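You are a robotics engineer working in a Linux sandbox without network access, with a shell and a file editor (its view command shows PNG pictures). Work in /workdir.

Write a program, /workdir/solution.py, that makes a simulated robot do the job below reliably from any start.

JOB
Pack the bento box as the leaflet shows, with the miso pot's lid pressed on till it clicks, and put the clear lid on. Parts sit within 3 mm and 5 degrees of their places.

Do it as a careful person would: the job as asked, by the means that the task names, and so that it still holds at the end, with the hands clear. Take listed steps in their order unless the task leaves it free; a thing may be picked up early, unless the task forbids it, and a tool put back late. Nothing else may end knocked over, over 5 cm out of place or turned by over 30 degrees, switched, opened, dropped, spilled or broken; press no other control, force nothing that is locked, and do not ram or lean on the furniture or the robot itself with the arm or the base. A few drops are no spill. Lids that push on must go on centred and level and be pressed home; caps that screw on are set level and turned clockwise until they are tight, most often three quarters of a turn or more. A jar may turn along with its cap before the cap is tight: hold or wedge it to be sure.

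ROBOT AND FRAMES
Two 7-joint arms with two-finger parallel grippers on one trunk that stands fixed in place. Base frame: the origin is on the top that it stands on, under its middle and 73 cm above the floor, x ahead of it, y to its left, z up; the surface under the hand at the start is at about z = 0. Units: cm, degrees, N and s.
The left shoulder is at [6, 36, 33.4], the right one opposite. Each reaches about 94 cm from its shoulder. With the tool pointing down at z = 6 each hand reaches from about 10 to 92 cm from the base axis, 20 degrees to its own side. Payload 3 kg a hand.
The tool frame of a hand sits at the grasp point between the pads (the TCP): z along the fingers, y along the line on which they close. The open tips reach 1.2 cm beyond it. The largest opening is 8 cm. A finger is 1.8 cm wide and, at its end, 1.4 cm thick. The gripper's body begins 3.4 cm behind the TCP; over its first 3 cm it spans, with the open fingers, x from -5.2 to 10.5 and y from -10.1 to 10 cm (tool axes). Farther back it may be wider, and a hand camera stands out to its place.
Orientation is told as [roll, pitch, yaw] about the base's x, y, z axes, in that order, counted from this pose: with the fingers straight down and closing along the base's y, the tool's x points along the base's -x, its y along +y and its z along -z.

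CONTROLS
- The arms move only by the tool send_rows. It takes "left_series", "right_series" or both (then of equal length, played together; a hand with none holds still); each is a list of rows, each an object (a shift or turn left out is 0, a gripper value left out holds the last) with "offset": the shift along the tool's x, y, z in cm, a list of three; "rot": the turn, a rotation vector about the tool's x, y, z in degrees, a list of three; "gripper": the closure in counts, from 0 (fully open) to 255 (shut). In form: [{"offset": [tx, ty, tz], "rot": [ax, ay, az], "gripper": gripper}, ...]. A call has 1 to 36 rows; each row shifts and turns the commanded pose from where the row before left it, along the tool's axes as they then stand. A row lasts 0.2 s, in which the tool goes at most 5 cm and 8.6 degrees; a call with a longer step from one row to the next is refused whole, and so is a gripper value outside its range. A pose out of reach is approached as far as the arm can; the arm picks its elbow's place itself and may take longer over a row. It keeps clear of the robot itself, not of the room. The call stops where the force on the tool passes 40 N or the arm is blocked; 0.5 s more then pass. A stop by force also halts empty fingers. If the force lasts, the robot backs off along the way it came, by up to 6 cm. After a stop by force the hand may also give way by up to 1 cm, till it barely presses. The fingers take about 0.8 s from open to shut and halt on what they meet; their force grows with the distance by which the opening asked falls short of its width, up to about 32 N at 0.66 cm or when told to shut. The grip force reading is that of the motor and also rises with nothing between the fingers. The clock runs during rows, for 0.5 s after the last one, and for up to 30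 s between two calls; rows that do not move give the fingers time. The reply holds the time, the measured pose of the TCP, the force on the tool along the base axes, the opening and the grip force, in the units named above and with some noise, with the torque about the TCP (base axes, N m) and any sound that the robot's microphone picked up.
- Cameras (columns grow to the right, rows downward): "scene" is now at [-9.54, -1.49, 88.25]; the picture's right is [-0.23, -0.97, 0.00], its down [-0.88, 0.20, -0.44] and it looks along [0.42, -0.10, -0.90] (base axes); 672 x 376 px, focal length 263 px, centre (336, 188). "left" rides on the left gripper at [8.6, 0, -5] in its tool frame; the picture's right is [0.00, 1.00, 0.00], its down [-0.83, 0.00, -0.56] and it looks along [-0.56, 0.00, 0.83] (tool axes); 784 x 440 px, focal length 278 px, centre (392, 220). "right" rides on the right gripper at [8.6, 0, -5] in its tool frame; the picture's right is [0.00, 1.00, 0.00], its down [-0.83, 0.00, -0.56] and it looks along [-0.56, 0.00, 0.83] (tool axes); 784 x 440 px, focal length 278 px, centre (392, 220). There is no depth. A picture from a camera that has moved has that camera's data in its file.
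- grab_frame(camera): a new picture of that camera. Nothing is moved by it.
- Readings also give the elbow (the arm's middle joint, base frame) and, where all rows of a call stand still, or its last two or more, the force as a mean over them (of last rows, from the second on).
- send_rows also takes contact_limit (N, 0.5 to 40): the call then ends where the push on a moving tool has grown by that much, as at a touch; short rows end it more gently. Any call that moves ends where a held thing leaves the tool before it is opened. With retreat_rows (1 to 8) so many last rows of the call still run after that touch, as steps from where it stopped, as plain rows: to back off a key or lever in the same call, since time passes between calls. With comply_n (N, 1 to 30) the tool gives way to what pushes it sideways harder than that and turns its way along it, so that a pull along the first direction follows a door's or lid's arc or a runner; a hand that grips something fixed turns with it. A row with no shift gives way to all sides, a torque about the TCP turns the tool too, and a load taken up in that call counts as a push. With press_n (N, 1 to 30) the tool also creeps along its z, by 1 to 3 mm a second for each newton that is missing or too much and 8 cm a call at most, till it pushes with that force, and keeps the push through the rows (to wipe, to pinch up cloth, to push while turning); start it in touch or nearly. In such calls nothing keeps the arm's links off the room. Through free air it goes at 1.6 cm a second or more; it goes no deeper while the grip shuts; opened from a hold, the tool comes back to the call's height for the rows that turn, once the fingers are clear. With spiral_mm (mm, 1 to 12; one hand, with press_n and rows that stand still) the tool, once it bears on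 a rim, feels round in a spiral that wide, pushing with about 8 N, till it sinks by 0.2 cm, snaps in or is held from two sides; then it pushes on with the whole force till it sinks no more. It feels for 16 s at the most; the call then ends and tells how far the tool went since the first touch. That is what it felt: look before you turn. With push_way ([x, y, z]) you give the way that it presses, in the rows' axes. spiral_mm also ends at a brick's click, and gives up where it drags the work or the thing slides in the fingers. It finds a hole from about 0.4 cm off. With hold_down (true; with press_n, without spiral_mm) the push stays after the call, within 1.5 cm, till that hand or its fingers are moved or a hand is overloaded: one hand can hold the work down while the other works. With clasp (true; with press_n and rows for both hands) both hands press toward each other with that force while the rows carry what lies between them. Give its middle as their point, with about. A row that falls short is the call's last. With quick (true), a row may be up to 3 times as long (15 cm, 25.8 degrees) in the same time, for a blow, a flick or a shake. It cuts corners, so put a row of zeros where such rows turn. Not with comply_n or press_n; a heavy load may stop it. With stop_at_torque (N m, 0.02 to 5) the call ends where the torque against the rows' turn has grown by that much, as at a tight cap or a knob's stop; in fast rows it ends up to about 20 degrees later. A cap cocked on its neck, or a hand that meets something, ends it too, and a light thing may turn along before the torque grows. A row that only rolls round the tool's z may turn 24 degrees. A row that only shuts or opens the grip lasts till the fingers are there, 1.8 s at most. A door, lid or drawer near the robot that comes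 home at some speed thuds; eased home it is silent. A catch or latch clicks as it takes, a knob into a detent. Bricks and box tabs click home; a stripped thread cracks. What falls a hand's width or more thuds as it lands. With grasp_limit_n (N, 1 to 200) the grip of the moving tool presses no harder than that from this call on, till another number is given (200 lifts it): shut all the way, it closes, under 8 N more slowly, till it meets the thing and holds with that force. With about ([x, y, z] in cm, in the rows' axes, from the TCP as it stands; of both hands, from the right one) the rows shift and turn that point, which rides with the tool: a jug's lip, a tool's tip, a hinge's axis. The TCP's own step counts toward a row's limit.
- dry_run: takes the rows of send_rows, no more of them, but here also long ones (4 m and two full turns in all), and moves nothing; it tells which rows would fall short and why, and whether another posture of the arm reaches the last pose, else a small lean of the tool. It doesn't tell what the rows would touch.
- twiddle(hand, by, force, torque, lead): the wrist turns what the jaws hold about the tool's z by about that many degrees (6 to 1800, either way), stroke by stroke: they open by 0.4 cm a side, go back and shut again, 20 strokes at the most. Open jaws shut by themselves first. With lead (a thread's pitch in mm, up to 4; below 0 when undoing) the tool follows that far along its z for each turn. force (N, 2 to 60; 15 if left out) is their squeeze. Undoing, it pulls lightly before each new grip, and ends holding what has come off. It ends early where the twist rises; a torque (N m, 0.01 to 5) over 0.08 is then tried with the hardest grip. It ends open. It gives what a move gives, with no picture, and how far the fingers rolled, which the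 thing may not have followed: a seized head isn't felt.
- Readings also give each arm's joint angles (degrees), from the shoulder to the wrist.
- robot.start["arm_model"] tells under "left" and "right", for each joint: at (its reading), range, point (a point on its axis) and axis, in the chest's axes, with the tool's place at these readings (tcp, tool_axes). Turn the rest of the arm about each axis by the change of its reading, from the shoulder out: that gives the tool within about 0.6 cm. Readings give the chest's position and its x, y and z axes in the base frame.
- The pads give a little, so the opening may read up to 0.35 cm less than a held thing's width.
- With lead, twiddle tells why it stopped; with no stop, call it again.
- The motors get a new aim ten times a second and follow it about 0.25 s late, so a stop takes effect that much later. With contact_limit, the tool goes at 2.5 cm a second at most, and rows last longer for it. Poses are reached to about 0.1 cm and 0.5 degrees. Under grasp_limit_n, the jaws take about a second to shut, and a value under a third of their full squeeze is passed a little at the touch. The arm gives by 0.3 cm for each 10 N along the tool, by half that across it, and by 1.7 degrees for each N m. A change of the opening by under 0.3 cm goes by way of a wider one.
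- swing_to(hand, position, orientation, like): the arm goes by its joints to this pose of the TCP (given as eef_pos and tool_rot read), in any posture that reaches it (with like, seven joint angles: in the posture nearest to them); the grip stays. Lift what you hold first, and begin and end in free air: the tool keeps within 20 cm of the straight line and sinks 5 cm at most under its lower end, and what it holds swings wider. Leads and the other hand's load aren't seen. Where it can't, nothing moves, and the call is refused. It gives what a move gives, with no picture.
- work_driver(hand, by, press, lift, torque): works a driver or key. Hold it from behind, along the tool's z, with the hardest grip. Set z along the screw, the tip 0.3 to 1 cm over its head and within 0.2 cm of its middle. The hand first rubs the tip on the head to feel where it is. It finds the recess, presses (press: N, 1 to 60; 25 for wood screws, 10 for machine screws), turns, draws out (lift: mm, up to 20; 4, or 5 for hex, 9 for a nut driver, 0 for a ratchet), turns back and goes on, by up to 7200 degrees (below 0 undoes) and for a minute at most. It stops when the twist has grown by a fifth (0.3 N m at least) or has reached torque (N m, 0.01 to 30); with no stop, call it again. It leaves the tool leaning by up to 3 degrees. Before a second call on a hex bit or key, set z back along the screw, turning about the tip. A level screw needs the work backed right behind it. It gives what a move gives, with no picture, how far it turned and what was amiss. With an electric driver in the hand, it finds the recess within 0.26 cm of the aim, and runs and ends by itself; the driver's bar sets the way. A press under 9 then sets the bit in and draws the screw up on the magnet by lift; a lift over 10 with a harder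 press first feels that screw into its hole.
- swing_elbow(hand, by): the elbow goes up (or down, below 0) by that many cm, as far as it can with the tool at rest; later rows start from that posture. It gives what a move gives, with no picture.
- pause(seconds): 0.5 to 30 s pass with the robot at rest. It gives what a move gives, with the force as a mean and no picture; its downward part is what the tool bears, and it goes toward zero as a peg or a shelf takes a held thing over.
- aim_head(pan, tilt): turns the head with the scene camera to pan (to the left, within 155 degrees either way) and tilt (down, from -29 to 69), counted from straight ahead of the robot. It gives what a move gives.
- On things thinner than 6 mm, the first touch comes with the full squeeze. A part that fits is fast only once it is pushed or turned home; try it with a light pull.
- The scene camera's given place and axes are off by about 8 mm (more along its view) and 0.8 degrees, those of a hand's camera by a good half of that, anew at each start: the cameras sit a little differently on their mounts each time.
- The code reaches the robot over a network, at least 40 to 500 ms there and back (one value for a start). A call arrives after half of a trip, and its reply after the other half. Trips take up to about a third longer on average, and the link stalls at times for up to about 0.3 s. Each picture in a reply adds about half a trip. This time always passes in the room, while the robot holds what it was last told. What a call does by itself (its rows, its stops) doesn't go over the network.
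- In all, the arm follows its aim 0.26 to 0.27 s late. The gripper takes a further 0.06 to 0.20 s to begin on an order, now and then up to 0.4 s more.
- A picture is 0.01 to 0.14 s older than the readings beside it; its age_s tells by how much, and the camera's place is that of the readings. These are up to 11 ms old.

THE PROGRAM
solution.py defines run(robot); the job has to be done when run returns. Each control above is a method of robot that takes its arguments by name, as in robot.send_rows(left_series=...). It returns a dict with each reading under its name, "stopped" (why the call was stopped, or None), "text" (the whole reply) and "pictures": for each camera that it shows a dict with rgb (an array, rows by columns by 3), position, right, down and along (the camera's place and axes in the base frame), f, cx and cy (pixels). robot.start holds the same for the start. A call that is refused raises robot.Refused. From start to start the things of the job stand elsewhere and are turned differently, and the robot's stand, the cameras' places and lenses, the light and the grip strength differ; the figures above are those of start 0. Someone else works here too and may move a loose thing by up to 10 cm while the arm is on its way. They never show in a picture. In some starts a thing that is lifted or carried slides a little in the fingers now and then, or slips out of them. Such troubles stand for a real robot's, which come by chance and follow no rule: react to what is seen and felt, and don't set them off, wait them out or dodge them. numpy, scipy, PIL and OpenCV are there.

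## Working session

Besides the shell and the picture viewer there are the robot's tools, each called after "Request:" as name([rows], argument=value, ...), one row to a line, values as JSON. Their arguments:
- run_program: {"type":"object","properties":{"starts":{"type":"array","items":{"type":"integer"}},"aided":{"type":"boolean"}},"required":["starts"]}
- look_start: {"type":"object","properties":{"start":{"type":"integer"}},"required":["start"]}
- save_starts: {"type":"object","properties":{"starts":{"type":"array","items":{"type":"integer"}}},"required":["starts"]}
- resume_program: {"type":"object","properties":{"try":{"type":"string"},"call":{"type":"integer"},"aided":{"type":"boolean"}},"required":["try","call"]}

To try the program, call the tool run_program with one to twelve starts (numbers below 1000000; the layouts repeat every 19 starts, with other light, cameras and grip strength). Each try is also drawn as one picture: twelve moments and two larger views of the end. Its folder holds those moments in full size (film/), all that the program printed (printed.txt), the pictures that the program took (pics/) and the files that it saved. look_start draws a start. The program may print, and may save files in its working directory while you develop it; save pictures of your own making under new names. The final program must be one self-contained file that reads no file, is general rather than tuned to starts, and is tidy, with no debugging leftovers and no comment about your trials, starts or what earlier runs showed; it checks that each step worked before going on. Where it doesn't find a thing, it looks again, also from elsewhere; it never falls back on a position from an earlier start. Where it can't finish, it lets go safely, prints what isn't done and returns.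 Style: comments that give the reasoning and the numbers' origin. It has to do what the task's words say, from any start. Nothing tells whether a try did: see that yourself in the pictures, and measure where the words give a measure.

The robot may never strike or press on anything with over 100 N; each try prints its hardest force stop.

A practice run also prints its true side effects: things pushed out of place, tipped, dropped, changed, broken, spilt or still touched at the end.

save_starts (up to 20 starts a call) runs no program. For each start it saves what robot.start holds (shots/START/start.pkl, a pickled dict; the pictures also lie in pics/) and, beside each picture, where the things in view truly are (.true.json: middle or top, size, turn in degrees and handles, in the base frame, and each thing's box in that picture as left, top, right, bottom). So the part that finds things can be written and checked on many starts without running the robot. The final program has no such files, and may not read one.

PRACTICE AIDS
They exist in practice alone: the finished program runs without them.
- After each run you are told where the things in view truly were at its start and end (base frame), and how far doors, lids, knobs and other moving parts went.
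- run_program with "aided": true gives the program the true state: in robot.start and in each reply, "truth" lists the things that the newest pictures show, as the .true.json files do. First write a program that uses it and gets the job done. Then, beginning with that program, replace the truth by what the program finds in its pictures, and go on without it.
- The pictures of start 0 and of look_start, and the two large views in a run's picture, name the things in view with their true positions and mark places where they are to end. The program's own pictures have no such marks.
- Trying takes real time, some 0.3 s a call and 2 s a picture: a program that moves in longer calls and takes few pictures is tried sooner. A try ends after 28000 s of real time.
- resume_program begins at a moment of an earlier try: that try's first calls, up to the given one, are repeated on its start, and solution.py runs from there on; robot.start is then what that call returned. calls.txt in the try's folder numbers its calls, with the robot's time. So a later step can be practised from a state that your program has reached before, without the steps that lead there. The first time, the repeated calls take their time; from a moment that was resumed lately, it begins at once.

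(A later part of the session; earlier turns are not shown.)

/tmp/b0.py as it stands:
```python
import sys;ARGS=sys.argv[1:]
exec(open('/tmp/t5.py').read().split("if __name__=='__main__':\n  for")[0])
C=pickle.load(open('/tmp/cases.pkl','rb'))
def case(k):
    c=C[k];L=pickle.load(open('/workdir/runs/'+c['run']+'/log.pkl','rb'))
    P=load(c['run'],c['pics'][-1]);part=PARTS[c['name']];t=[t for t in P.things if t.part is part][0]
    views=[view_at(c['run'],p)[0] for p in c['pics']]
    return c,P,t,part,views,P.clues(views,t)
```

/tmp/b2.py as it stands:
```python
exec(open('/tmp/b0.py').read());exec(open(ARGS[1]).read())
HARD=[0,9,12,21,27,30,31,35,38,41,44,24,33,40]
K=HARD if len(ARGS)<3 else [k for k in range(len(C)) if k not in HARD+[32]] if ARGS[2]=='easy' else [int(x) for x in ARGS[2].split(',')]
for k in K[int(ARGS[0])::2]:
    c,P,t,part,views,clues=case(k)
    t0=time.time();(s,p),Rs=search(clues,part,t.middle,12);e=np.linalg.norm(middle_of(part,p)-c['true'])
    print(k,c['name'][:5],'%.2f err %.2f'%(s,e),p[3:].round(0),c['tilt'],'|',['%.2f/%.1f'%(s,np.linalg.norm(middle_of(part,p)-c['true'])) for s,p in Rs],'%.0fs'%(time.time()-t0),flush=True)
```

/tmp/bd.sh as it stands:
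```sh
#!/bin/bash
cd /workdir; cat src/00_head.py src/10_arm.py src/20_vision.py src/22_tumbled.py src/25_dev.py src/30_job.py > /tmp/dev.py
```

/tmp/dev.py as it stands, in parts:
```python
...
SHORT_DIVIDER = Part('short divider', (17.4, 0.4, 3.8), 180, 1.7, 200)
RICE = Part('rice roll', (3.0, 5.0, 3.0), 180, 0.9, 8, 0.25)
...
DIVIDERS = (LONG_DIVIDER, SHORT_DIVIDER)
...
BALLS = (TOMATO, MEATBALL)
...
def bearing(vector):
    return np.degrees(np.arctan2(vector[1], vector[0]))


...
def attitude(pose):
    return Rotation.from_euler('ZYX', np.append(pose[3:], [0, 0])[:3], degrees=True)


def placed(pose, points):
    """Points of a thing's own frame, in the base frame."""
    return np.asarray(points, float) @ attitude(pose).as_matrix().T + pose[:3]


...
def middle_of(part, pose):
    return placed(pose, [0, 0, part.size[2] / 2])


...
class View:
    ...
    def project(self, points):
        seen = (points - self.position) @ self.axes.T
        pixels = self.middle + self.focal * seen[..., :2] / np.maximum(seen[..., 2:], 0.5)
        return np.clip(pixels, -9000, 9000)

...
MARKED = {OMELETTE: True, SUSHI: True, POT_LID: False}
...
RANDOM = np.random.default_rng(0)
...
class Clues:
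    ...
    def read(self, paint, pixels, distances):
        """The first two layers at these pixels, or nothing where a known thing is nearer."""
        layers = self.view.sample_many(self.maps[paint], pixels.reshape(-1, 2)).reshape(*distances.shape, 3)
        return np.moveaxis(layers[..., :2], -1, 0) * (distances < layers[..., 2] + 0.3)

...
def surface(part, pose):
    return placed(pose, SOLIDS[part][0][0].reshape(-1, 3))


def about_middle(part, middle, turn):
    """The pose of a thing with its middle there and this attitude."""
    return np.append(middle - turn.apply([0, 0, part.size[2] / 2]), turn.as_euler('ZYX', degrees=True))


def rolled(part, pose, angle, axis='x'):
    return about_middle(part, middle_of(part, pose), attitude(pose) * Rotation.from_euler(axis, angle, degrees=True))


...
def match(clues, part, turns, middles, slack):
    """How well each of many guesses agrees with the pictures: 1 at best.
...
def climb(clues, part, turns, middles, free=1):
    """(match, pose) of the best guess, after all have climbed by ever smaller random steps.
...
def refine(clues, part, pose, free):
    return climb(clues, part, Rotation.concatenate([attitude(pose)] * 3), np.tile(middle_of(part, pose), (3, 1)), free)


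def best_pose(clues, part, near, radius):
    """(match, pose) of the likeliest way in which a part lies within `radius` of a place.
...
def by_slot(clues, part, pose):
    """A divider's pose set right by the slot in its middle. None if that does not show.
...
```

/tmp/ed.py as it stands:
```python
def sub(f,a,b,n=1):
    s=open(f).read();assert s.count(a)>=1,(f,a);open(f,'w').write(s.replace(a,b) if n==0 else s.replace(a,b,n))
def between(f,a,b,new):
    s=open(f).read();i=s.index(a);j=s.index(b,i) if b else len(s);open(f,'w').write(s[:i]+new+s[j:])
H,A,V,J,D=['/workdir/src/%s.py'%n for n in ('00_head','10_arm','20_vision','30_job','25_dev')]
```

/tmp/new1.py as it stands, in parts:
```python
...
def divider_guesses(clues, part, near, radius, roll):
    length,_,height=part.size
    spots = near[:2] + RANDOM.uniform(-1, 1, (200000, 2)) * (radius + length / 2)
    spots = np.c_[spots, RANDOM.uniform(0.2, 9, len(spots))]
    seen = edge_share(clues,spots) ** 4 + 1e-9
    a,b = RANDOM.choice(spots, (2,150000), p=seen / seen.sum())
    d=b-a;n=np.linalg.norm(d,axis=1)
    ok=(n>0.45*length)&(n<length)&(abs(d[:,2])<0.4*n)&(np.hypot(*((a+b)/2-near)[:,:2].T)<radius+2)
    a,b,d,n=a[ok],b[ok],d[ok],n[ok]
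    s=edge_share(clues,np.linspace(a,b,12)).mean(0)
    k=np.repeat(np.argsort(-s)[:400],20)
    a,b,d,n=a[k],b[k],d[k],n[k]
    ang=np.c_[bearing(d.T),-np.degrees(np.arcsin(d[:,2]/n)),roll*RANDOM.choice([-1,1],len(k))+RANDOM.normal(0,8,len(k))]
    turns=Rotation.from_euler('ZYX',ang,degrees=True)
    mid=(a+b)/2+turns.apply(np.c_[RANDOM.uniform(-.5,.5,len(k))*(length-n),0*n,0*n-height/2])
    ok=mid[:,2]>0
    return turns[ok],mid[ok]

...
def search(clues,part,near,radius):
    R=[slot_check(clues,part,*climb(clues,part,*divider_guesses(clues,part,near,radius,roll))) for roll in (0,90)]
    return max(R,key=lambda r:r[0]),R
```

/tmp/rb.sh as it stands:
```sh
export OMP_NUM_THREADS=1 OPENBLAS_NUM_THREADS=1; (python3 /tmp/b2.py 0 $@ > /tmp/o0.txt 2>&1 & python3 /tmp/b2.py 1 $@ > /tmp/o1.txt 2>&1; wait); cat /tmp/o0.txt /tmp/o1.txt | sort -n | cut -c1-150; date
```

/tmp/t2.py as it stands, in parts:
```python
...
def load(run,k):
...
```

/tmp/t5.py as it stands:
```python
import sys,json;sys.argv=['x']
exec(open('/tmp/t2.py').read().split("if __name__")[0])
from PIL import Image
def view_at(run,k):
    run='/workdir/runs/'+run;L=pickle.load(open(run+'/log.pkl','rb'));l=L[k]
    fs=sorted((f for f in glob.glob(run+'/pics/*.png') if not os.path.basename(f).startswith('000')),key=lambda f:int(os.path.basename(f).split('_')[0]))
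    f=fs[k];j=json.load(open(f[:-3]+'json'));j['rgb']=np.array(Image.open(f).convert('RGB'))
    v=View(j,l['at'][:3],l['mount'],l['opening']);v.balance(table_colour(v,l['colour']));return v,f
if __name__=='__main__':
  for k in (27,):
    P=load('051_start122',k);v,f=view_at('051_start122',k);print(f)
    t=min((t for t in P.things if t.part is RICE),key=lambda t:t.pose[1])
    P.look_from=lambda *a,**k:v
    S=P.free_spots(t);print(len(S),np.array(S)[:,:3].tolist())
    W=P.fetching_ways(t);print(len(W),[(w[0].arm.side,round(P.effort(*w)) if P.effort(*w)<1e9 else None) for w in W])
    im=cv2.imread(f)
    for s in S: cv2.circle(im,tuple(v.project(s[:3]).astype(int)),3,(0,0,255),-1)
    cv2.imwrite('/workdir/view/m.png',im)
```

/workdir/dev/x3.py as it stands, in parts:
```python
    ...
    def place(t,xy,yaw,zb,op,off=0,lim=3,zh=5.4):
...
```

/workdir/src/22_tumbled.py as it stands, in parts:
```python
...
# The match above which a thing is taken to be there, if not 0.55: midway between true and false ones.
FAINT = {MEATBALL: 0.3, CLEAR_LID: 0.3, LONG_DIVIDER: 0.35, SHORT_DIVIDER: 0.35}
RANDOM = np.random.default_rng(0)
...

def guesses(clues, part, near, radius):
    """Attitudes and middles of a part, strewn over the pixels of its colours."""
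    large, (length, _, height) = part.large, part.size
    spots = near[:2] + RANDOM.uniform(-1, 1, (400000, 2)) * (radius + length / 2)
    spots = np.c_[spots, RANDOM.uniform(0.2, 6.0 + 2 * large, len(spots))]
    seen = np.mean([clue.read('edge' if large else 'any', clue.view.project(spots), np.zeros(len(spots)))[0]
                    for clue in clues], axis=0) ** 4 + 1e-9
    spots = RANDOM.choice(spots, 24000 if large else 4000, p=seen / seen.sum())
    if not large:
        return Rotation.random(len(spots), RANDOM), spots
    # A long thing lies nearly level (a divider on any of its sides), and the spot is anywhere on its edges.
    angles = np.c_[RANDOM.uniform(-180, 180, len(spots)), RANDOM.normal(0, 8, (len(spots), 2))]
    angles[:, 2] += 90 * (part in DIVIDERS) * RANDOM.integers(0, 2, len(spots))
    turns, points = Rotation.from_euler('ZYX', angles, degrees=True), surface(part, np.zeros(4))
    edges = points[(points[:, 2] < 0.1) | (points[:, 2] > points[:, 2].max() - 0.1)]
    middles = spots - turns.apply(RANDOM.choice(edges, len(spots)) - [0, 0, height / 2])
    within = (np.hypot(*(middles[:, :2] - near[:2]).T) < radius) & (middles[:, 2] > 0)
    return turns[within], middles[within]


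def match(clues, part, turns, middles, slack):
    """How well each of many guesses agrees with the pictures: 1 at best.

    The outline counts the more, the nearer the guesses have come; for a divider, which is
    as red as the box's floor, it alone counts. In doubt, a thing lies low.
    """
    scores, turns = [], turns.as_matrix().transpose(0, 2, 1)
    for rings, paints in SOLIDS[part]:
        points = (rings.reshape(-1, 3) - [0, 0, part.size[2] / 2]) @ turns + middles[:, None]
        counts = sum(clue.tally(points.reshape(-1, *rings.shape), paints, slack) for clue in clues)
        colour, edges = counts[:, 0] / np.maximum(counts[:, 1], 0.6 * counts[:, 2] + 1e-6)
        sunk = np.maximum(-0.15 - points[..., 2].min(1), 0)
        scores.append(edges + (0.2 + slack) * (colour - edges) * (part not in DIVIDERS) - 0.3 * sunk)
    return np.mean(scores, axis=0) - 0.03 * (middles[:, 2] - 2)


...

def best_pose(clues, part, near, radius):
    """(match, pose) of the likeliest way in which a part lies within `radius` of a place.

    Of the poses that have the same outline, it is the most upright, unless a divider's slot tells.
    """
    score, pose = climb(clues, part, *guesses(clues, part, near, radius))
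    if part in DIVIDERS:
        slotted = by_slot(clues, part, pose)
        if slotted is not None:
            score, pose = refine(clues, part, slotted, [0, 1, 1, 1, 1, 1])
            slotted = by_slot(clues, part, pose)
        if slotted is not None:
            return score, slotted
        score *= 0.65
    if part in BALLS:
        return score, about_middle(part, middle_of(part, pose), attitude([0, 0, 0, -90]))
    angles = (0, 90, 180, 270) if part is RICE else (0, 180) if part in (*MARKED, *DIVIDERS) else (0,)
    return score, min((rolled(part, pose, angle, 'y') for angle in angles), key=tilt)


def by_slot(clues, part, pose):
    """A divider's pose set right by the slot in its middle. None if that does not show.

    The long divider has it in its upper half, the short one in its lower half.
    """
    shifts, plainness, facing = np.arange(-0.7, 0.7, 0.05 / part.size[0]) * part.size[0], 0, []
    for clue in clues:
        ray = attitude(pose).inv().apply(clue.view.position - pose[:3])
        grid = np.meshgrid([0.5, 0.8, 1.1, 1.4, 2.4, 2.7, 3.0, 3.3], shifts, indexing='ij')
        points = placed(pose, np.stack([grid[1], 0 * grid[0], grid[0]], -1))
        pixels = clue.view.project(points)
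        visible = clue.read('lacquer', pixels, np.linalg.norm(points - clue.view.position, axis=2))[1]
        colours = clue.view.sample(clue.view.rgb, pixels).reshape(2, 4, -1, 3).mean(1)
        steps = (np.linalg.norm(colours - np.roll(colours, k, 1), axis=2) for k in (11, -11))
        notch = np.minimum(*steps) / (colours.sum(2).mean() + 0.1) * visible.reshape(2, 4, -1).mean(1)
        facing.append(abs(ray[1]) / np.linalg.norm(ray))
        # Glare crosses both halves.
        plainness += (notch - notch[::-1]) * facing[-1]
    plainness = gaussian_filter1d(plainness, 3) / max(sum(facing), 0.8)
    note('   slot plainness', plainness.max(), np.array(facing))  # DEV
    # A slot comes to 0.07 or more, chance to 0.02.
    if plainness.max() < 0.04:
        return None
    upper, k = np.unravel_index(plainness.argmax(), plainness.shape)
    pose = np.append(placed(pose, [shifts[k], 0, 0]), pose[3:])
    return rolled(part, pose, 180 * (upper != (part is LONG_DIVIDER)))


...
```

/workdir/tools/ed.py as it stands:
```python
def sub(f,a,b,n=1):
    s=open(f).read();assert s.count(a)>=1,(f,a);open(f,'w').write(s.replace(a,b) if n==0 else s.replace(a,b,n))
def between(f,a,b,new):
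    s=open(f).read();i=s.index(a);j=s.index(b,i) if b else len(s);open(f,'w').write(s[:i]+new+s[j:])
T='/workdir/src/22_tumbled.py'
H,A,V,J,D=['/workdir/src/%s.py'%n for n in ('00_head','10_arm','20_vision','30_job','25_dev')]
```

View /workdir/view/m.png

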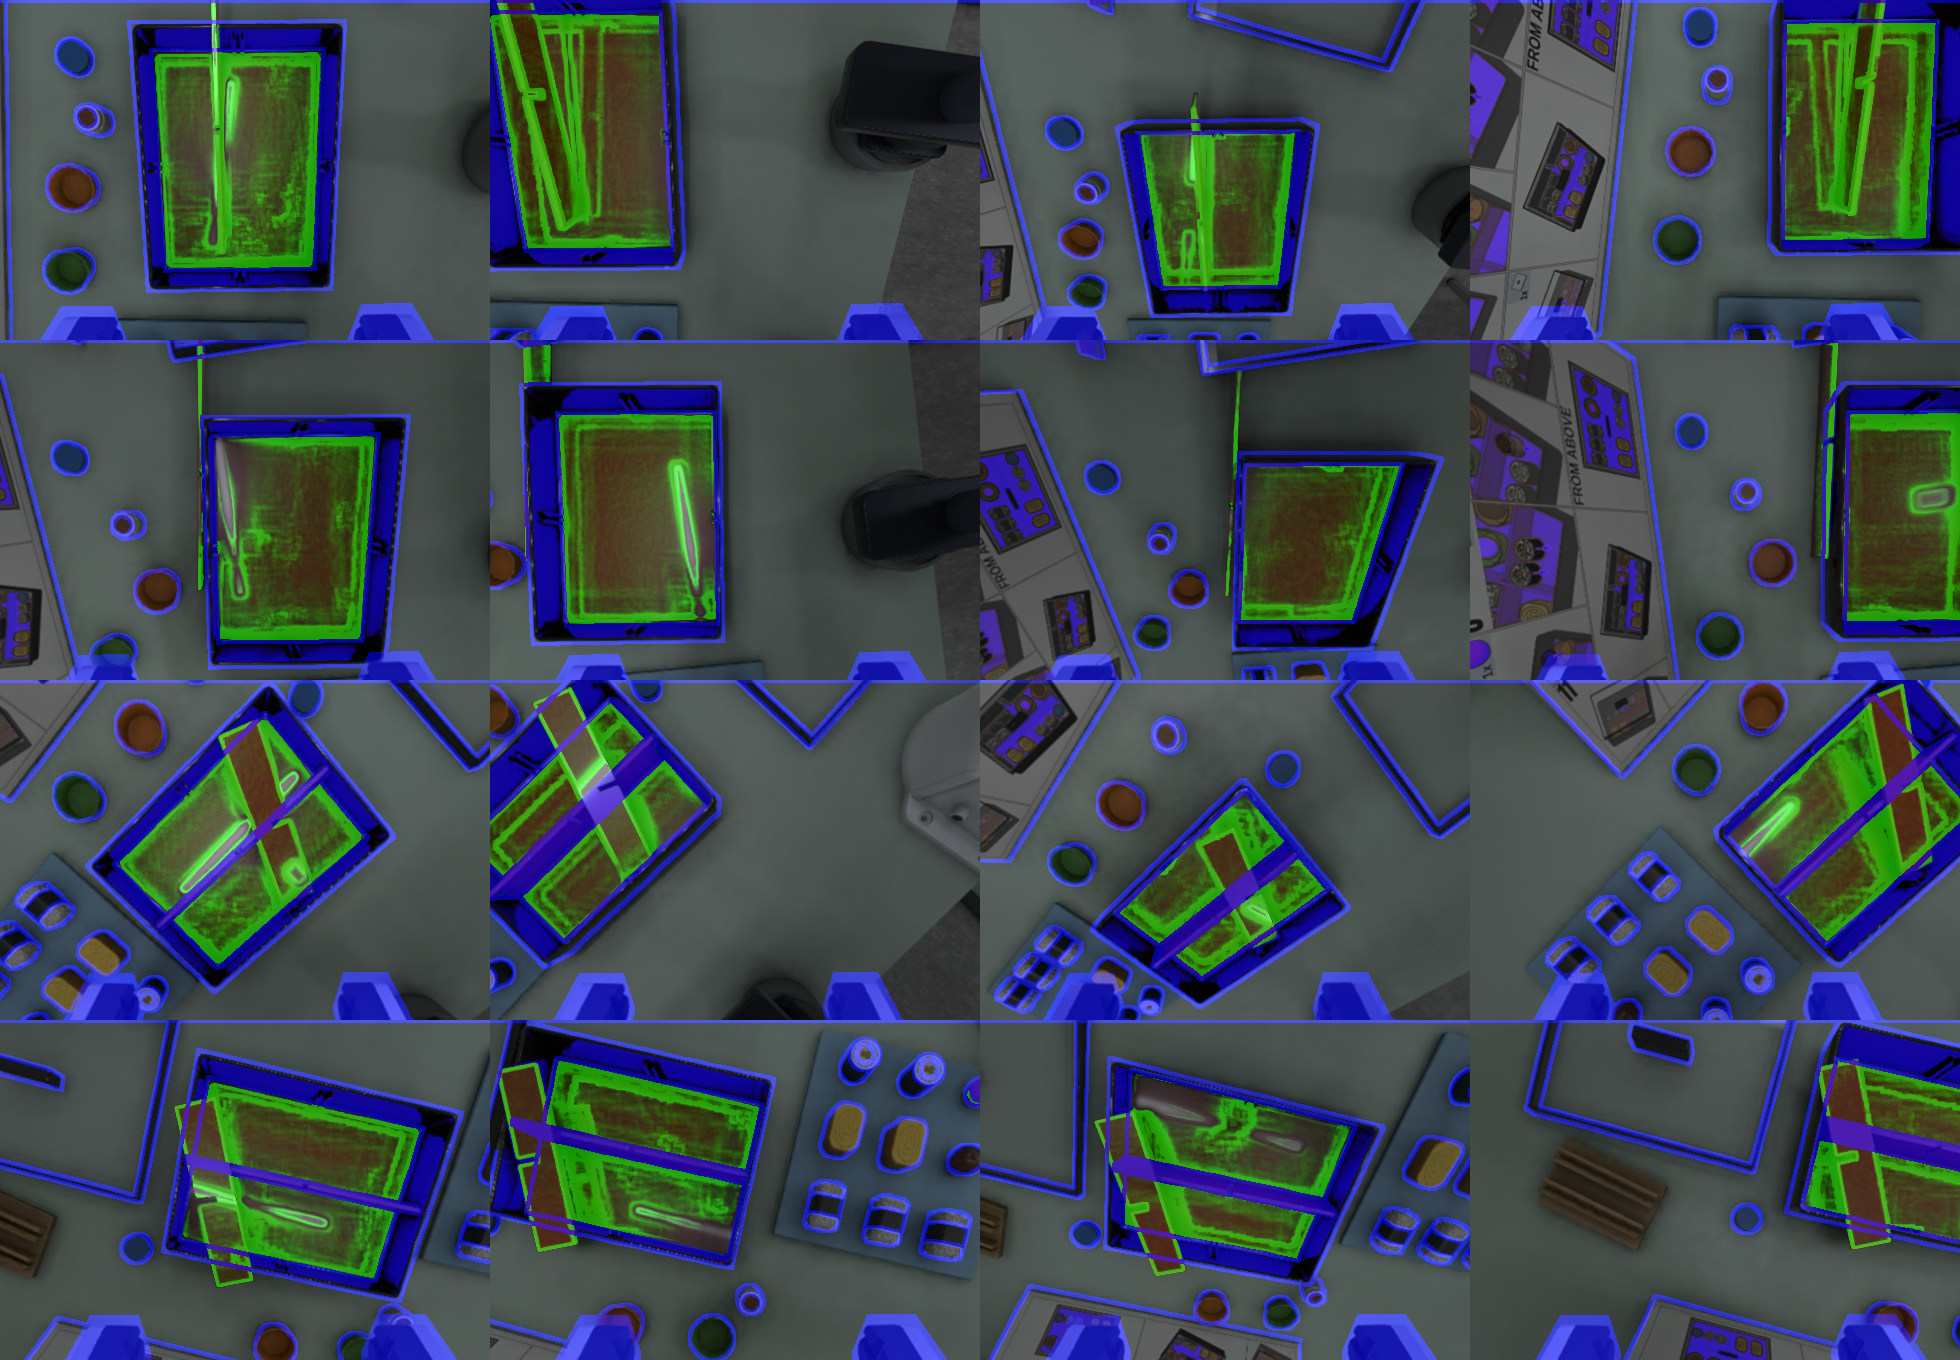

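```bash
cd /workdir && cat > /tmp/new2.py <<'EOF'
exec(open('/tmp/new1.py').read())
CS=float(os.environ.get('CS',0.12))
def contrast(a, b):
    return np.minimum(np.linalg.norm(a - b, axis=-1) / (np.abs(a + b) + 0.1).sum(-1) / CS, 1)
G=best_pose.__globals__;G['contrast']=contrast
EOF
for cs in 0.1 0.2; do echo CS $cs; CS=$cs bash /tmp/rb.sh /tmp/new2.py; done
```

```text
CS 0.1
0 short 0.49 err 0.26 [149.   0.   7.] 0 | ['0.49/0.3', '0.09/10.4'] 9s
9 long  0.41 err 0.13 [-90. -15.  -3.] 16 | ['0.41/0.1', '0.30/19.7'] 10s
12 long  0.26 err 9.06 [-87.   1.  89.] 13 | ['0.08/12.0', '0.26/9.1'] 10s
21 long  0.39 err 0.31 [88. -0. -7.] 0 | ['0.39/0.3', '0.31/22.4'] 10s
24 long  0.27 err 21.03 [85.  0. 91.] 12 | ['0.18/20.9', '0.27/21.0'] 10s
27 short 0.22 err 0.42 [-145.   -3.   12.] 5 | ['0.22/0.4', '0.20/0.7'] 8s
30 long  0.19 err 5.79 [ 97.   2. -90.] 13 | ['0.18/21.6', '0.19/5.8'] 9s
31 long  0.32 err 17.82 [-98.  -0. 100.] 0 | ['0.32/17.8', '0.24/29.5'] 10s
33 long  0.46 err 0.16 [-89.   0.  89.] 90 | ['0.32/1.9', '0.46/0.2'] 10s
35 long  0.40 err 0.12 [-84. -13.  91.] 90 | ['0.12/17.6', '0.40/0.1'] 10s
38 long  0.41 err 0.23 [-86.   0.   6.] 0 | ['0.41/0.2', '0.25/18.1'] 9s
40 long  0.48 err 0.07 [-84. -15.  85.] 88 | ['0.48/0.1', '0.48/0.1'] 10s
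41 short 0.15 err 9.82 [158.  15. -11.] 85 | ['0.15/9.8', '0.14/0.5'] 8s
44 short 0.12 err 0.67 [ 28.  -5. -88.] 90 | ['0.11/2.9', '0.12/0.7'] 9s
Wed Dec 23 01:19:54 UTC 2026
CS 0.2
0 short 0.28 err 0.15 [-31.   0.  -3.] 0 | ['0.28/0.1', '0.14/8.8'] 8s
9 long  0.25 err 0.04 [-90. -16.  -0.] 16 | ['0.25/0.0', '0.18/4.2'] 10s
12 long  0.12 err 6.18 [ 91.  13. 101.] 13 | ['0.00/12.0', '0.12/6.2'] 9s
21 long  0.24 err 0.77 [-92.   0. -24.] 0 | ['0.24/0.8', '0.17/11.5'] 9s
24 long  0.25 err 0.04 [91. 12.  1.] 12 | ['0.25/0.0', '0.22/21.0'] 10s
27 short 0.10 err 15.10 [35. -2. 21.] 5 | ['0.09/8.7', '0.10/15.1'] 8s
30 long  0.15 err 6.19 [-84.  -7.  89.] 13 | ['0.09/21.4', '0.15/6.2'] 9s
31 long  0.18 err 29.46 [82.  0. 90.] 0 | ['0.14/10.0', '0.18/29.5'] 8s
33 long  0.25 err 0.16 [-89.   0.  89.] 90 | ['0.20/1.9', '0.25/0.2'] 10s
35 long  0.24 err 0.10 [-84. -11.  88.] 90 | ['0.21/25.2', '0.24/0.1'] 8s
38 long  0.24 err 0.16 [-86.   0.   2.] 0 | ['0.24/0.2', '0.07/5.0'] 9s
40 long  0.31 err 0.05 [-84. -15.  86.] 88 | ['0.31/0.0', '0.24/14.1'] 9s
41 short 0.10 err 0.40 [-22. -11. -86.] 85 | ['0.08/11.1', '0.10/0.4'] 8s
44 short 0.07 err 2.93 [  28.    1. -156.] 90 | ['0.07/2.9', '0.07/0.6'] 8s
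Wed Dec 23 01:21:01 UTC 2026
```

```bash
cd /workdir && cat > /tmp/b4.py <<'EOF'
exec(open('/tmp/b0.py').read());exec(open('/tmp/new1.py').read())
O={**pickle.load(open('/tmp/oracle0.pkl','rb')),**pickle.load(open('/tmp/oracle1.pkl','rb'))}
for k in map(int,ARGS):
    c,P,t,part,views,clues=case(k);p=O[k]
    sc=lambda p:np.array([match(clues,part,Rotation.concatenate([attitude(p)]),middle_of(part,p)[None],s)[0] for s in (.4,.3,.2,.1)])
    print(k,'oracle',sc(p),middle_of(part,p),p[3:])
    sl=by_slot(clues,part,p);print('  slot',sc(sl),middle_of(part,sl),sl[3:]);s,q=refine(clues,part,sl,[0,1,1,1,1,1]);print('  refined',sc(q),middle_of(part,q),q[3:])
    T,Mi=divider_guesses(clues,part,t.middle,12,90*(c['tilt']>45));d=np.linalg.norm(Mi-c['true'],axis=1);print('  guesses',len(d),(d<1).sum(),(d<2).sum())
    s,q=climb(clues,part,T,Mi);print('  climb',sc(q),middle_of(part,q),q[3:])
    sl=by_slot(clues,part,q)
    if sl is not None: print('  slot',sc(sl),middle_of(part,sl),sl[3:]);s,q=refine(clues,part,sl,[0,1,1,1,1,1]);print('  refined',sc(q),middle_of(part,q),q[3:])
EOF
python3 /tmp/b4.py 44 41 30 12 31
```

```text
44 oracle [0.73 0.72 0.71 0.68] [ 34.78 -13.02   5.04] [-153.56   -0.28  -89.03]
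  slot [0.15 0.13 0.13 0.12] [ 23.88 -18.44   5.1 ] [-153.56   -0.28  -89.03]
  refined [0.21 0.23 0.17 0.14] [ 24.22 -18.89   3.96] [-146.78   12.8   -90.45]
  guesses 7973 164 532
  climb [0.73 0.72 0.71 0.68] [ 34.77 -13.03   5.03] [ 26.41   0.2  -90.92]
  slot [0.15 0.14 0.13 0.12] [ 23.87 -18.45   5.08] [26.41  0.2  89.08]
  refined [0.2  0.18 0.17 0.14] [ 23.81 -18.33   4.47] [25.34 -7.43 93.29]
41 oracle [0.65 0.65 0.63 0.58] [31.17 -4.75  4.46] [-22.75 -13.56  93.7 ]
  slot [0.27 0.27 0.25 0.22] [39.26 -8.14  6.57] [-22.75 -13.56  93.7 ]
  refined [0.29 0.28 0.28 0.26] [39.27 -8.18  6.39] [-22.17  -9.4   97.73]
  guesses 7991 377 923
  climb [0.65 0.64 0.63 0.58] [31.17 -4.76  4.47] [157.32  13.56  85.82]
  slot [0.05 0.04 0.03 0.01] [20.25 -0.2   1.62] [157.32  13.56 -94.18]
  refined [0.22 0.22 0.2  0.18] [20.33  0.13  1.81] [155.06  10.02 -82.68]
30 oracle [0.57 0.55 0.52 0.5 ] [31.28  3.    4.14] [-82.44 -11.94   4.49]
  slot [-0.62 -0.62 -0.64 -0.67] [29.2  18.69  0.79] [-82.44 -11.94   4.49]
  refined [0.31 0.31 0.29 0.27] [29.66 18.86  2.09] [-87.63  -0.95  -4.  ]
  guesses 2642 126 252
  climb [0.55 0.54 0.52 0.5 ] [31.28  3.05  4.07] [-82.58 -11.6    4.8 ]
  slot [-0.59 -0.6  -0.62 -0.64] [29.24 18.72  0.83] [-82.58 -11.6    4.8 ]
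  refined [0.33 0.32 0.29 0.25] [29.04 18.79  2.22] [-82.21  -2.27  -1.16]
12 oracle [0.62 0.62 0.59 0.51] [33.68 -8.39  4.96] [-88.22 -12.29   0.54]
  slot [0.21 0.2  0.18 0.11] [ 34.04 -20.18   7.53] [ -88.22  -12.29 -179.46]
  refined [0.25 0.25 0.23 0.15] [ 34.27 -20.21   7.33] [ -87.39   -9.68 -172.76]
  guesses 4761 37 75
  climb [0.62 0.62 0.59 0.51] [33.68 -8.37  4.96] [-88.21 -12.35   0.69]
  slot [0.2  0.2  0.17 0.11] [ 34.05 -20.15   7.54] [ -88.21  -12.35 -179.31]
  refined [0.23 0.21 0.18 0.13] [ 34.11 -20.19   7.4 ] [ -87.98  -10.94 -177.82]
31 oracle [0.44 0.53 0.57 0.5 ] [ 35.85 -12.68   1.76] [-99.87   0.01  -3.12]
  slot [0.23 0.27 0.27 0.23] [ 34.04 -23.04   1.76] [-99.87   0.01  -3.12]
  refined [0.22 0.27 0.27 0.23] [ 34.05 -23.04   1.76] [-99.74  -0.    -3.12]
  guesses 4040 0 0
  climb [0.67 0.66 0.62 0.57] [20.58 -4.16  0.67] [82.57  0.09 71.21]
  slot [0.41 0.4  0.39 0.36] [ 19.22 -14.6    0.69] [82.57  0.09 71.21]
  refined [0.42 0.41 0.39 0.37] [ 19.22 -14.6    0.86] [82.36 -0.08 67.77]
```

```bash
cd /workdir && cat > /tmp/e2.py <<'EOF'
exec(open('/workdir/tools/ed.py').read())
sub(T,"""    plainness = gaussian_filter1d(plainness, 3) / max(sum(facing), 0.8)
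""","""    # An end, or a wall that it crosses, can look like a slot too; but slid there, its outline no longer fits.
    middles = placed(pose, np.c_[shifts, 0 * shifts, 0 * shifts + part.size[2] / 2])
    scores = match(clues, part, attitude(pose) * Rotation.identity(len(shifts)), middles, 0.2)
    plainness = gaussian_filter1d(plainness, 3) / max(sum(facing), 0.8) * (scores > scores.max() - 0.08)
""")
sub(T,"shifts, plainness, facing = np.arange(-0.7, 0.7, 0.05 / part.size[0]) * part.size[0], 0, []","shifts, plainness, facing = np.arange(-0.4 * part.size[0], 0.4 * part.size[0], 0.05), 0, []")
EOF
python3 /tmp/e2.py; /tmp/bd.sh; cat > /tmp/old.py <<'EOF'
def search(clues,part,near,radius):
    r=best_pose(clues,part,near,radius);return r,[r]
EOF
bash /tmp/rb.sh /tmp/old.py; bash /tmp/rb.sh /tmp/new1.py
```

```text
0 short 0.26 err 19.21 [-93.   0. -13.] 0 | ['0.26/19.2'] 4s
9 long  0.37 err 9.04 [-91.  -0.  82.] 16 | ['0.37/9.0'] 5s
12 long  0.36 err 5.74 [-86.  -1.  80.] 13 | ['0.36/5.7'] 5s
21 long  0.37 err 20.08 [82. -0. 66.] 0 | ['0.37/20.1'] 5s
24 long  0.35 err 9.83 [86. -0. 63.] 12 | ['0.35/9.8'] 6s
27 short 0.54 err 0.59 [ 37.  -5. -13.] 5 | ['0.54/0.6'] 4s
30 long  0.34 err 7.16 [-82.  -0.  77.] 13 | ['0.34/7.2'] 5s
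31 long  0.37 err 18.24 [82.  0. 70.] 0 | ['0.37/18.2'] 4s
33 long  0.55 err 0.14 [-89.   0.  89.] 90 | ['0.55/0.1'] 6s
35 long  0.36 err 5.33 [-83.  -0.  66.] 90 | ['0.36/5.3'] 4s
38 long  0.52 err 0.25 [94. -0. -7.] 0 | ['0.52/0.2'] 4s
40 long  0.59 err 0.06 [-84. -14.  85.] 88 | ['0.59/0.1'] 5s
41 short 0.54 err 0.20 [157.  14.  88.] 85 | ['0.54/0.2'] 5s
44 short 0.68 err 0.07 [ 26.   0. -90.] 90 | ['0.68/0.1'] 5s
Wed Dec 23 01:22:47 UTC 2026
0 short 0.64 err 0.33 [149.   0.  10.] 0 | ['0.64/0.3', '0.24/18.3'] 7s
9 long  0.50 err 0.12 [-90. -15.  -3.] 16 | ['0.50/0.1', '0.37/9.0'] 9s
12 long  0.49 err 0.05 [-88. -12.   1.] 13 | ['0.49/0.0', '0.37/6.4'] 10s
21 long  0.39 err 19.71 [82.  0. 70.] 0 | ['0.35/19.8', '0.39/19.7'] 9s
24 long  0.50 err 0.09 [91. 11.  2.] 12 | ['0.50/0.1', '0.30/6.2'] 10s
27 short 0.55 err 0.55 [ 37.  -5. -12.] 5 | ['0.55/0.5', '0.20/17.0'] 9s
30 long  0.47 err 0.74 [97. 12. -5.] 13 | ['0.47/0.7', '0.34/7.5'] 11s
31 long  0.37 err 17.84 [  82.    0. -108.] 0 | ['0.37/18.2', '0.37/17.8'] 10s
33 long  0.54 err 0.17 [ 91.  -0. -89.] 90 | ['0.38/2.2', '0.54/0.2'] 11s
35 long  0.53 err 0.15 [ 96.  12. -88.] 90 | ['0.34/7.1', '0.53/0.1'] 10s
38 long  0.52 err 0.25 [-86.   0.   7.] 0 | ['0.52/0.3', '0.39/22.1'] 10s
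40 long  0.60 err 0.08 [-84. -15.  86.] 88 | ['0.32/13.6', '0.60/0.1'] 10s
41 short 0.53 err 0.21 [157.  14.  88.] 85 | ['0.22/2.8', '0.53/0.2'] 9s
44 short 0.68 err 0.07 [-154.   -0.   91.] 90 | ['0.32/3.6', '0.68/0.1'] 8s
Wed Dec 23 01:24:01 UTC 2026
```

```bash
cd /workdir && sed -i 's/RANDOM.uniform(0.2, 9, len(spots))/RANDOM.uniform(0.2 if roll else 3.6, 9, len(spots))/' /tmp/new1.py && bash /tmp/rb.sh /tmp/new1.py;  bash /tmp/rb.sh /tmp/new1.py easy
```

```text
0 short 0.65 err 0.32 [149.   0.  10.] 0 | ['0.65/0.3', '0.24/18.3'] 9s
9 long  0.50 err 0.13 [-90. -15.  -3.] 16 | ['0.50/0.1', '0.37/9.0'] 11s
12 long  0.49 err 0.05 [-88. -12.   2.] 13 | ['0.49/0.1', '0.37/6.4'] 10s
21 long  0.51 err 0.80 [88. -1. 24.] 0 | ['0.51/0.8', '0.39/19.7'] 10s
24 long  0.50 err 0.10 [91. 11.  2.] 12 | ['0.50/0.1', '0.25/5.0'] 8s
27 short 0.54 err 0.60 [-143.    5.   13.] 5 | ['0.54/0.6', '0.20/17.0'] 10s
30 long  0.47 err 0.77 [97. 12. -5.] 13 | ['0.47/0.8', '0.25/6.1'] 12s
31 long  0.37 err 17.84 [  82.    0. -108.] 0 | ['0.37/18.2', '0.37/17.8'] 9s
33 long  0.54 err 0.17 [ 91.  -0. -89.] 90 | ['0.36/1.9', '0.54/0.2'] 9s
35 long  0.53 err 0.12 [ 96.  12. -87.] 90 | ['0.31/11.1', '0.53/0.1'] 10s
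38 long  0.39 err 22.12 [97.  0. 69.] 0 | ['0.38/23.1', '0.39/22.1'] 10s
40 long  0.59 err 0.07 [ 96.  15. -86.] 88 | ['0.31/14.4', '0.59/0.1'] 9s
41 short 0.53 err 0.25 [-23. -14. -87.] 85 | ['0.22/2.7', '0.53/0.2'] 8s
44 short 0.68 err 0.06 [ 26.   0. -91.] 90 | ['0.28/2.9', '0.68/0.1'] 7s
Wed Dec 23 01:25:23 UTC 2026
1 short 0.97 err 0.09 [-129.   -0. -109.] 108 | ['0.35/25.2', '0.97/0.1'] 9s
2 long  0.60 err 0.16 [ 90.  14. -87.] 90 | ['0.33/13.3', '0.60/0.2'] 12s
3 short 0.83 err 0.14 [86. -0. 92.] 90 | ['0.83/0.1', '0.83/0.1'] 9s
4 short 0.64 err 0.21 [ 14.   0. -90.] 90 | ['0.26/12.4', '0.64/0.2'] 9s
5 short 0.94 err 0.12 [-109.   -2.  -91.] 90 | ['0.34/21.7', '0.94/0.1'] 9s
6 short 0.87 err 0.21 [-109.   -4. -101.] 98 | ['0.24/16.6', '0.87/0.2'] 8s
7 short 0.95 err 0.12 [-127.   -1.  -80.] 75 | ['0.94/0.1', '0.95/0.1'] 8s
8 short 0.85 err 0.15 [53. -0. 88.] 90 | ['0.85/0.1', '0.85/0.1'] 8s
10 short 0.87 err 0.16 [93.  0. 93.] 90 | ['0.87/0.2', '0.87/0.2'] 9s
11 short 0.78 err 0.32 [ 32.   5. -92.] 97 | ['0.45/1.4', '0.78/0.3'] 9s
13 short 0.78 err 0.12 [142.  -0.  86.] 90 | ['0.24/20.8', '0.78/0.1'] 9s
14 long  0.71 err 0.25 [ 97. -16. -90.] 90 | ['0.36/14.9', '0.71/0.3'] 11s
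15 short 0.88 err 0.13 [-56.   3. -91.] 93 | ['0.25/23.7', '0.88/0.1'] 9s
16 long  0.75 err 0.26 [ 88.   0. -78.] 90 | ['0.30/19.3', '0.75/0.3'] 10s
17 short 0.80 err 0.13 [122.   0.  88.] 90 | ['0.25/24.9', '0.80/0.1'] 8s
18 long  0.91 err 0.17 [ 62.   3. -78.] 80 | ['0.91/0.2', '0.91/0.2'] 10s
19 long  0.79 err 0.10 [ 60.  -0. -86.] 90 | ['0.79/0.1', '0.79/0.1'] 11s
20 long  0.78 err 0.11 [-121.   -0.   88.] 90 | ['0.49/1.8', '0.78/0.1'] 10s
22 short 0.62 err 0.09 [164.   3.  88.] 90 | ['0.62/0.1', '0.62/0.1'] 9s
23 long  0.69 err 0.16 [76.  2. 88.] 84 | ['0.69/0.2', '0.69/0.2'] 10s
25 short 0.73 err 0.10 [135.  -0.  89.] 90 | ['0.19/20.0', '0.73/0.1'] 8s
26 long  0.97 err 0.16 [ 84.  -0. -64.] 66 | ['0.97/0.2', '0.97/0.2'] 10s
28 long  0.78 err 0.16 [ 80.   0. -86.] 90 | ['0.34/22.5', '0.78/0.2'] 11s
29 short 0.63 err 0.25 [159.   3.  85.] 89 | ['0.43/2.2', '0.63/0.2'] 9s
34 short 0.83 err 0.10 [-123.   -0.  -95.] 90 | ['0.63/1.1', '0.83/0.1'] 8s
36 short 0.79 err 0.22 [69.  4. 92.] 91 | ['0.79/0.2', '0.79/0.2'] 9s
37 short 0.78 err 0.23 [69.  5. 91.] 91 | ['0.78/0.2', '0.78/0.2'] 9s
39 short 0.82 err 0.15 [ 31.  13. -82.] 84 | ['0.82/0.2', '0.82/0.1'] 9s
42 long  0.77 err 0.22 [-106.   -1.   91.] 90 | ['0.77/0.2', '0.77/0.2'] 11s
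43 long  0.82 err 0.10 [-106.   -0.   88.] 90 | ['0.82/0.1', '0.82/0.1'] 10s
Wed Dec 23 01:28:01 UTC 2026
```

```bash
cd /workdir && python3 - <<'EOF'
s=open('/tmp/new1.py').read()
s=s.replace("k=np.repeat(np.argsort(-s)[:400],20)","w=s**float(os.environ.get('PW',6));k=RANDOM.choice(len(s),8000,p=w/w.sum())")
s=s.replace("climb(clues,part,*divider_guesses(clues,part,near,radius,roll))","climb(clues,part,*divider_guesses(clues,part,near,radius,roll),[1,1,1,1 if roll else 0.15,1,1])")
open('/tmp/new3.py','w').write(s)
EOF
PW=4 bash /tmp/rb.sh /tmp/new3.py; PW=8 bash /tmp/rb.sh /tmp/new3.py
```

```text
0 short 0.65 err 0.33 [-31.   0. -10.] 0 | ['0.65/0.3', '0.24/18.3'] 8s
9 long  0.50 err 0.15 [-90. -15.   1.] 16 | ['0.50/0.1', '0.37/9.0'] 10s
12 long  0.50 err 0.06 [-88. -12.   2.] 13 | ['0.50/0.1', '0.36/5.7'] 10s
21 long  0.47 err 0.30 [88. -0. -7.] 0 | ['0.47/0.3', '0.39/19.7'] 10s
24 long  0.50 err 0.08 [91. 11.  2.] 12 | ['0.50/0.1', '0.34/10.1'] 12s
27 short 0.54 err 0.56 [ 37.  -5. -13.] 5 | ['0.54/0.6', '0.34/22.9'] 8s
30 long  0.47 err 0.75 [97. 12. -5.] 13 | ['0.47/0.7', '0.34/7.4'] 10s
31 long  0.37 err 17.83 [83.  0. 72.] 0 | ['0.33/2.3', '0.37/17.8'] 10s
33 long  0.55 err 0.15 [ 91.  -0. -89.] 90 | ['0.27/2.7', '0.55/0.1'] 10s
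35 long  0.53 err 0.14 [-84. -12.  87.] 90 | ['0.28/5.3', '0.53/0.1'] 10s
38 long  0.52 err 0.24 [94. -0. -7.] 0 | ['0.52/0.2', '0.39/22.1'] 11s
40 long  0.59 err 0.07 [-84. -15.  85.] 88 | ['0.44/14.5', '0.59/0.1'] 11s
41 short 0.53 err 0.25 [-23. -14. -86.] 85 | ['0.42/7.7', '0.53/0.2'] 10s
44 short 0.68 err 0.06 [ 26.   0. -91.] 90 | ['0.36/2.9', '0.68/0.1'] 11s
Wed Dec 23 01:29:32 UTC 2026
0 short 0.65 err 0.32 [149.   0.   9.] 0 | ['0.65/0.3', '0.24/18.2'] 8s
9 long  0.50 err 0.13 [-90. -15.   1.] 16 | ['0.50/0.1', '0.37/9.0'] 11s
12 long  0.49 err 0.04 [92. 12. -1.] 13 | ['0.49/0.0', '0.36/6.2'] 10s
21 long  0.47 err 0.31 [88. -0. -7.] 0 | ['0.47/0.3', '0.39/19.7'] 10s
24 long  0.50 err 0.09 [91. 11.  2.] 12 | ['0.50/0.1', '0.34/10.1'] 9s
27 short 0.55 err 0.56 [ 37.  -5. -13.] 5 | ['0.55/0.6', '0.33/20.2'] 8s
30 long  0.47 err 0.74 [97. 12. -5.] 13 | ['0.47/0.7', '0.34/7.2'] 11s
31 long  0.37 err 17.83 [  82.    0. -109.] 0 | ['0.31/0.2', '0.37/17.8'] 9s
33 long  0.54 err 0.18 [ 91.  -0. -89.] 90 | ['0.32/2.1', '0.54/0.2'] 9s
35 long  0.53 err 0.14 [-84. -12.  87.] 90 | ['0.23/3.5', '0.53/0.1'] 10s
38 long  0.39 err 22.10 [97. -0. 69.] 0 | ['0.23/20.1', '0.39/22.1'] 9s
40 long  0.60 err 0.07 [-84. -15.  85.] 88 | ['0.44/14.6', '0.60/0.1'] 9s
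41 short 0.53 err 0.21 [157.  14.  88.] 85 | ['0.40/7.6', '0.53/0.2'] 9s
44 short 0.68 err 0.07 [ 26.   0. -91.] 90 | ['0.38/3.0', '0.68/0.1'] 9s
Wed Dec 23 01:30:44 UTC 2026
```

```bash
cd /workdir && cat > /tmp/e3.py <<'EOF'
exec(open('/workdir/tools/ed.py').read())
between(T,"def guesses(","def match(",'''def evidence(clues, paint, spots):
    return np.mean([clue.read(paint, clue.view.project(spots), np.zeros(spots.shape[:-1]))[0] for clue in clues], 0)


def strewn(clues, paint, near, reach, heights, count):
    """Spots in the room round a place, drawn by how much all the pictures show there."""
    spots = np.c_[near[:2] + RANDOM.uniform(-reach, reach, (300000, 2)), RANDOM.uniform(*heights, 300000)]
    seen = evidence(clues, paint, spots) ** 4 + 1e-9
    return RANDOM.choice(spots, count, p=seen / seen.sum())


def guesses(clues, part, near, radius):
    """Attitudes and middles of a part, strewn over the pixels of its colours."""
    length, _, height = part.size
    if not part.large:
        return Rotation.random(4000, RANDOM), strewn(clues, 'any', near, radius + length / 2, (0.2, 6), 4000)
    # The clear lid lies nearly level, and a spot is anywhere on its edges.
    spots = strewn(clues, 'edge', near, radius + length / 2, (0.2, 8), 24000)
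    angles = np.c_[RANDOM.uniform(-180, 180, len(spots)), RANDOM.normal(0, 8, (len(spots), 2))]
    turns, points = Rotation.from_euler('ZYX', angles, degrees=True), surface(part, np.zeros(4))
    middles = spots - turns.apply(RANDOM.choice(points, len(spots)) - [0, 0, height / 2])
    within = (np.hypot(*(middles[:, :2] - near[:2]).T) < radius) & (middles[:, 2] > 0)
    return turns[within], middles[within]


def divider_guesses(clues, part, near, radius, flat):
    """Attitudes and middles that lay a divider's edge along a straight, nearly level edge of the pictures."""
    length, _, height = part.size
    ends = strewn(clues, 'edge', near, radius + length / 2, (0.2 if flat else height - 0.2, 9), (2, 150000))
    run = np.linalg.norm(ends[1] - ends[0], axis=1)
    weights = 1e-12 + ((run > 0.45 * length) & (run < length) & (abs(ends[1] - ends[0])[:, 2] < 0.4 * run)
                       & (np.hypot(*(ends.mean(0)[:, :2] - near[:2]).T) < radius + 2))
    fitting = weights > 1
    weights[fitting] = 1e-9 + evidence(clues, 'edge', np.linspace(*ends[:, fitting], 12)).mean(0) ** 4
    drawn = RANDOM.choice(len(run), 8000, p=weights / weights.sum())
    (start, end), run = ends[:, drawn], run[drawn] + 1e-6
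    angles = np.c_[bearing((end - start).T), np.degrees(np.arcsin((start - end)[:, 2] / run)),
                   RANDOM.choice([-90, 90], len(run)) * flat + RANDOM.normal(0, 8, len(run))]
    turns, slides = Rotation.from_euler('ZYX', angles, degrees=True), RANDOM.uniform(-0.5, 0.5, len(run))
    return turns, (start + end) / 2 + turns.apply(np.outer(slides * (length - run), [1, 0, 0]) - [0, 0, height / 2])


''')
between(T,"def best_pose(","def by_slot(",'''def best_pose(clues, part, near, radius):
    """(match, pose) of the likeliest way in which a part lies within `radius` of a place.

    Of the poses that have the same outline, it is the most upright.
    """
    if part in DIVIDERS:
        return max((divider_pose(clues, part, near, radius, flat) for flat in (False, True)), key=lambda way: way[0])
    score, pose = climb(clues, part, *guesses(clues, part, near, radius))
    if part in BALLS:
        return score, about_middle(part, middle_of(part, pose), attitude([0, 0, 0, -90]))
    angles = (0, 90, 180, 270) if part is RICE else (0, 180) if part in MARKED else (0,)
    return score, min((rolled(part, pose, angle, 'y') for angle in angles), key=tilt)


def divider_pose(clues, part, near, radius, flat):
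    """(match, pose) of a divider that lies flat, or else stands on edge.

    The box's floor mirrors its walls, and that looks like a flat divider without a slot.
    """
    rolling = 1 if flat else 0.15
    score, pose = climb(clues, part, *divider_guesses(clues, part, near, radius, flat), [1, 1, 1, rolling, 1, 1])
    slotted = by_slot(clues, part, pose)
    if slotted is not None:
        score, pose = refine(clues, part, slotted, [0, 1, 1, 1, 1, 1])
        slotted = by_slot(clues, part, pose)
    if slotted is None:
        return 0.65 * score, min(pose, rolled(part, pose, 180, 'y'), key=tilt)
    return score, slotted


''')
sub(T,"""        facing.append(abs(ray[1]) / np.linalg.norm(ray))
        # Glare crosses both halves.
        plainness += (notch - notch[::-1]) * facing[-1]
""","""        facing = abs(ray[1]) / np.linalg.norm(ray)
        # Glare crosses both halves.
        plainness += (notch - notch[::-1]) * facing
        weight += facing * visible.mean()
""")
sub(T,"shifts, plainness, facing = np.arange(-0.4 * part.size[0], 0.4 * part.size[0], 0.05), 0, []","shifts, plainness, weight = np.arange(-0.4 * part.size[0], 0.4 * part.size[0], 0.05), 0, 0")
sub(T,"max(sum(facing), 0.8)","max(weight, 0.6)")
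sub(T,"plainness.max(), np.array(facing))","plainness.max(), weight)")
sub(T,"LONG_DIVIDER: 0.35, SHORT_DIVIDER: 0.35}","LONG_DIVIDER: 0.42, SHORT_DIVIDER: 0.42}")
EOF
python3 /tmp/e3.py; /tmp/bd.sh; cat > /tmp/old.py <<'EOF'
def search(clues,part,near,radius):
    R=[divider_pose(clues,part,near,radius,f) for f in (False,True)];return max(R,key=lambda r:r[0]),R
EOF
bash /tmp/rb.sh /tmp/old.py; grep -h plainness /tmp/notes.txt | tail -30 | awk '{printf "%s/%s ",$3,$4}'
```

```text
0 short 0.65 err 0.33 [-31.  -0.  -9.] 0 | ['0.65/0.3', '0.24/18.2'] 8s
9 long  0.50 err 0.15 [-90. -16.  -3.] 16 | ['0.50/0.1', '0.50/12.0'] 10s
12 long  0.49 err 0.05 [92. 12. -1.] 13 | ['0.49/0.1', '0.36/6.3'] 9s
21 long  0.48 err 0.29 [-92.   0.   7.] 0 | ['0.48/0.3', '0.39/19.7'] 9s
24 long  0.50 err 0.10 [91. 11.  2.] 12 | ['0.50/0.1', '0.35/10.2'] 9s
27 short 0.54 err 0.58 [-143.    5.   13.] 5 | ['0.54/0.6', '0.33/21.8'] 8s
30 long  0.47 err 0.76 [97. 12. -5.] 13 | ['0.47/0.8', '0.34/6.9'] 10s
31 long  0.37 err 17.84 [83.  0. 72.] 0 | ['0.27/20.2', '0.37/17.8'] 10s
33 long  0.55 err 0.14 [-89.   0.  89.] 90 | ['0.32/20.4', '0.55/0.1'] 10s
35 long  0.36 err 5.24 [-83.  -0.  65.] 90 | ['0.23/3.5', '0.36/5.2'] 9s
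38 long  0.52 err 0.26 [-86.  -0.   7.] 0 | ['0.52/0.3', '0.39/22.1'] 10s
40 long  0.59 err 0.07 [-84. -15.  85.] 88 | ['0.45/14.6', '0.59/0.1'] 11s
41 short 0.53 err 0.25 [-23. -14. -86.] 85 | ['0.42/7.7', '0.53/0.2'] 9s
44 short 0.67 err 0.07 [-154.    0.   90.] 90 | ['0.36/2.9', '0.67/0.1'] 9s
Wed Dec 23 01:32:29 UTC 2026
0.16/1.28 0.16/1.28 0.05/2.90 0.17/1.16 0.56/0.81 0.02/2.98 0.12/0.91 0.26/0.78 0.04/0.99 0.12/0.83 0.01/1.21 0.01/2.81 0.05/0.67 0.10/0.78 0.11/2.89 0.06/1.05 0.23/1.07 0.13/3.11 0.01/3.30 0.05/0.73 0.05/0.90 0.30/3.46 0.30/3.46 
```

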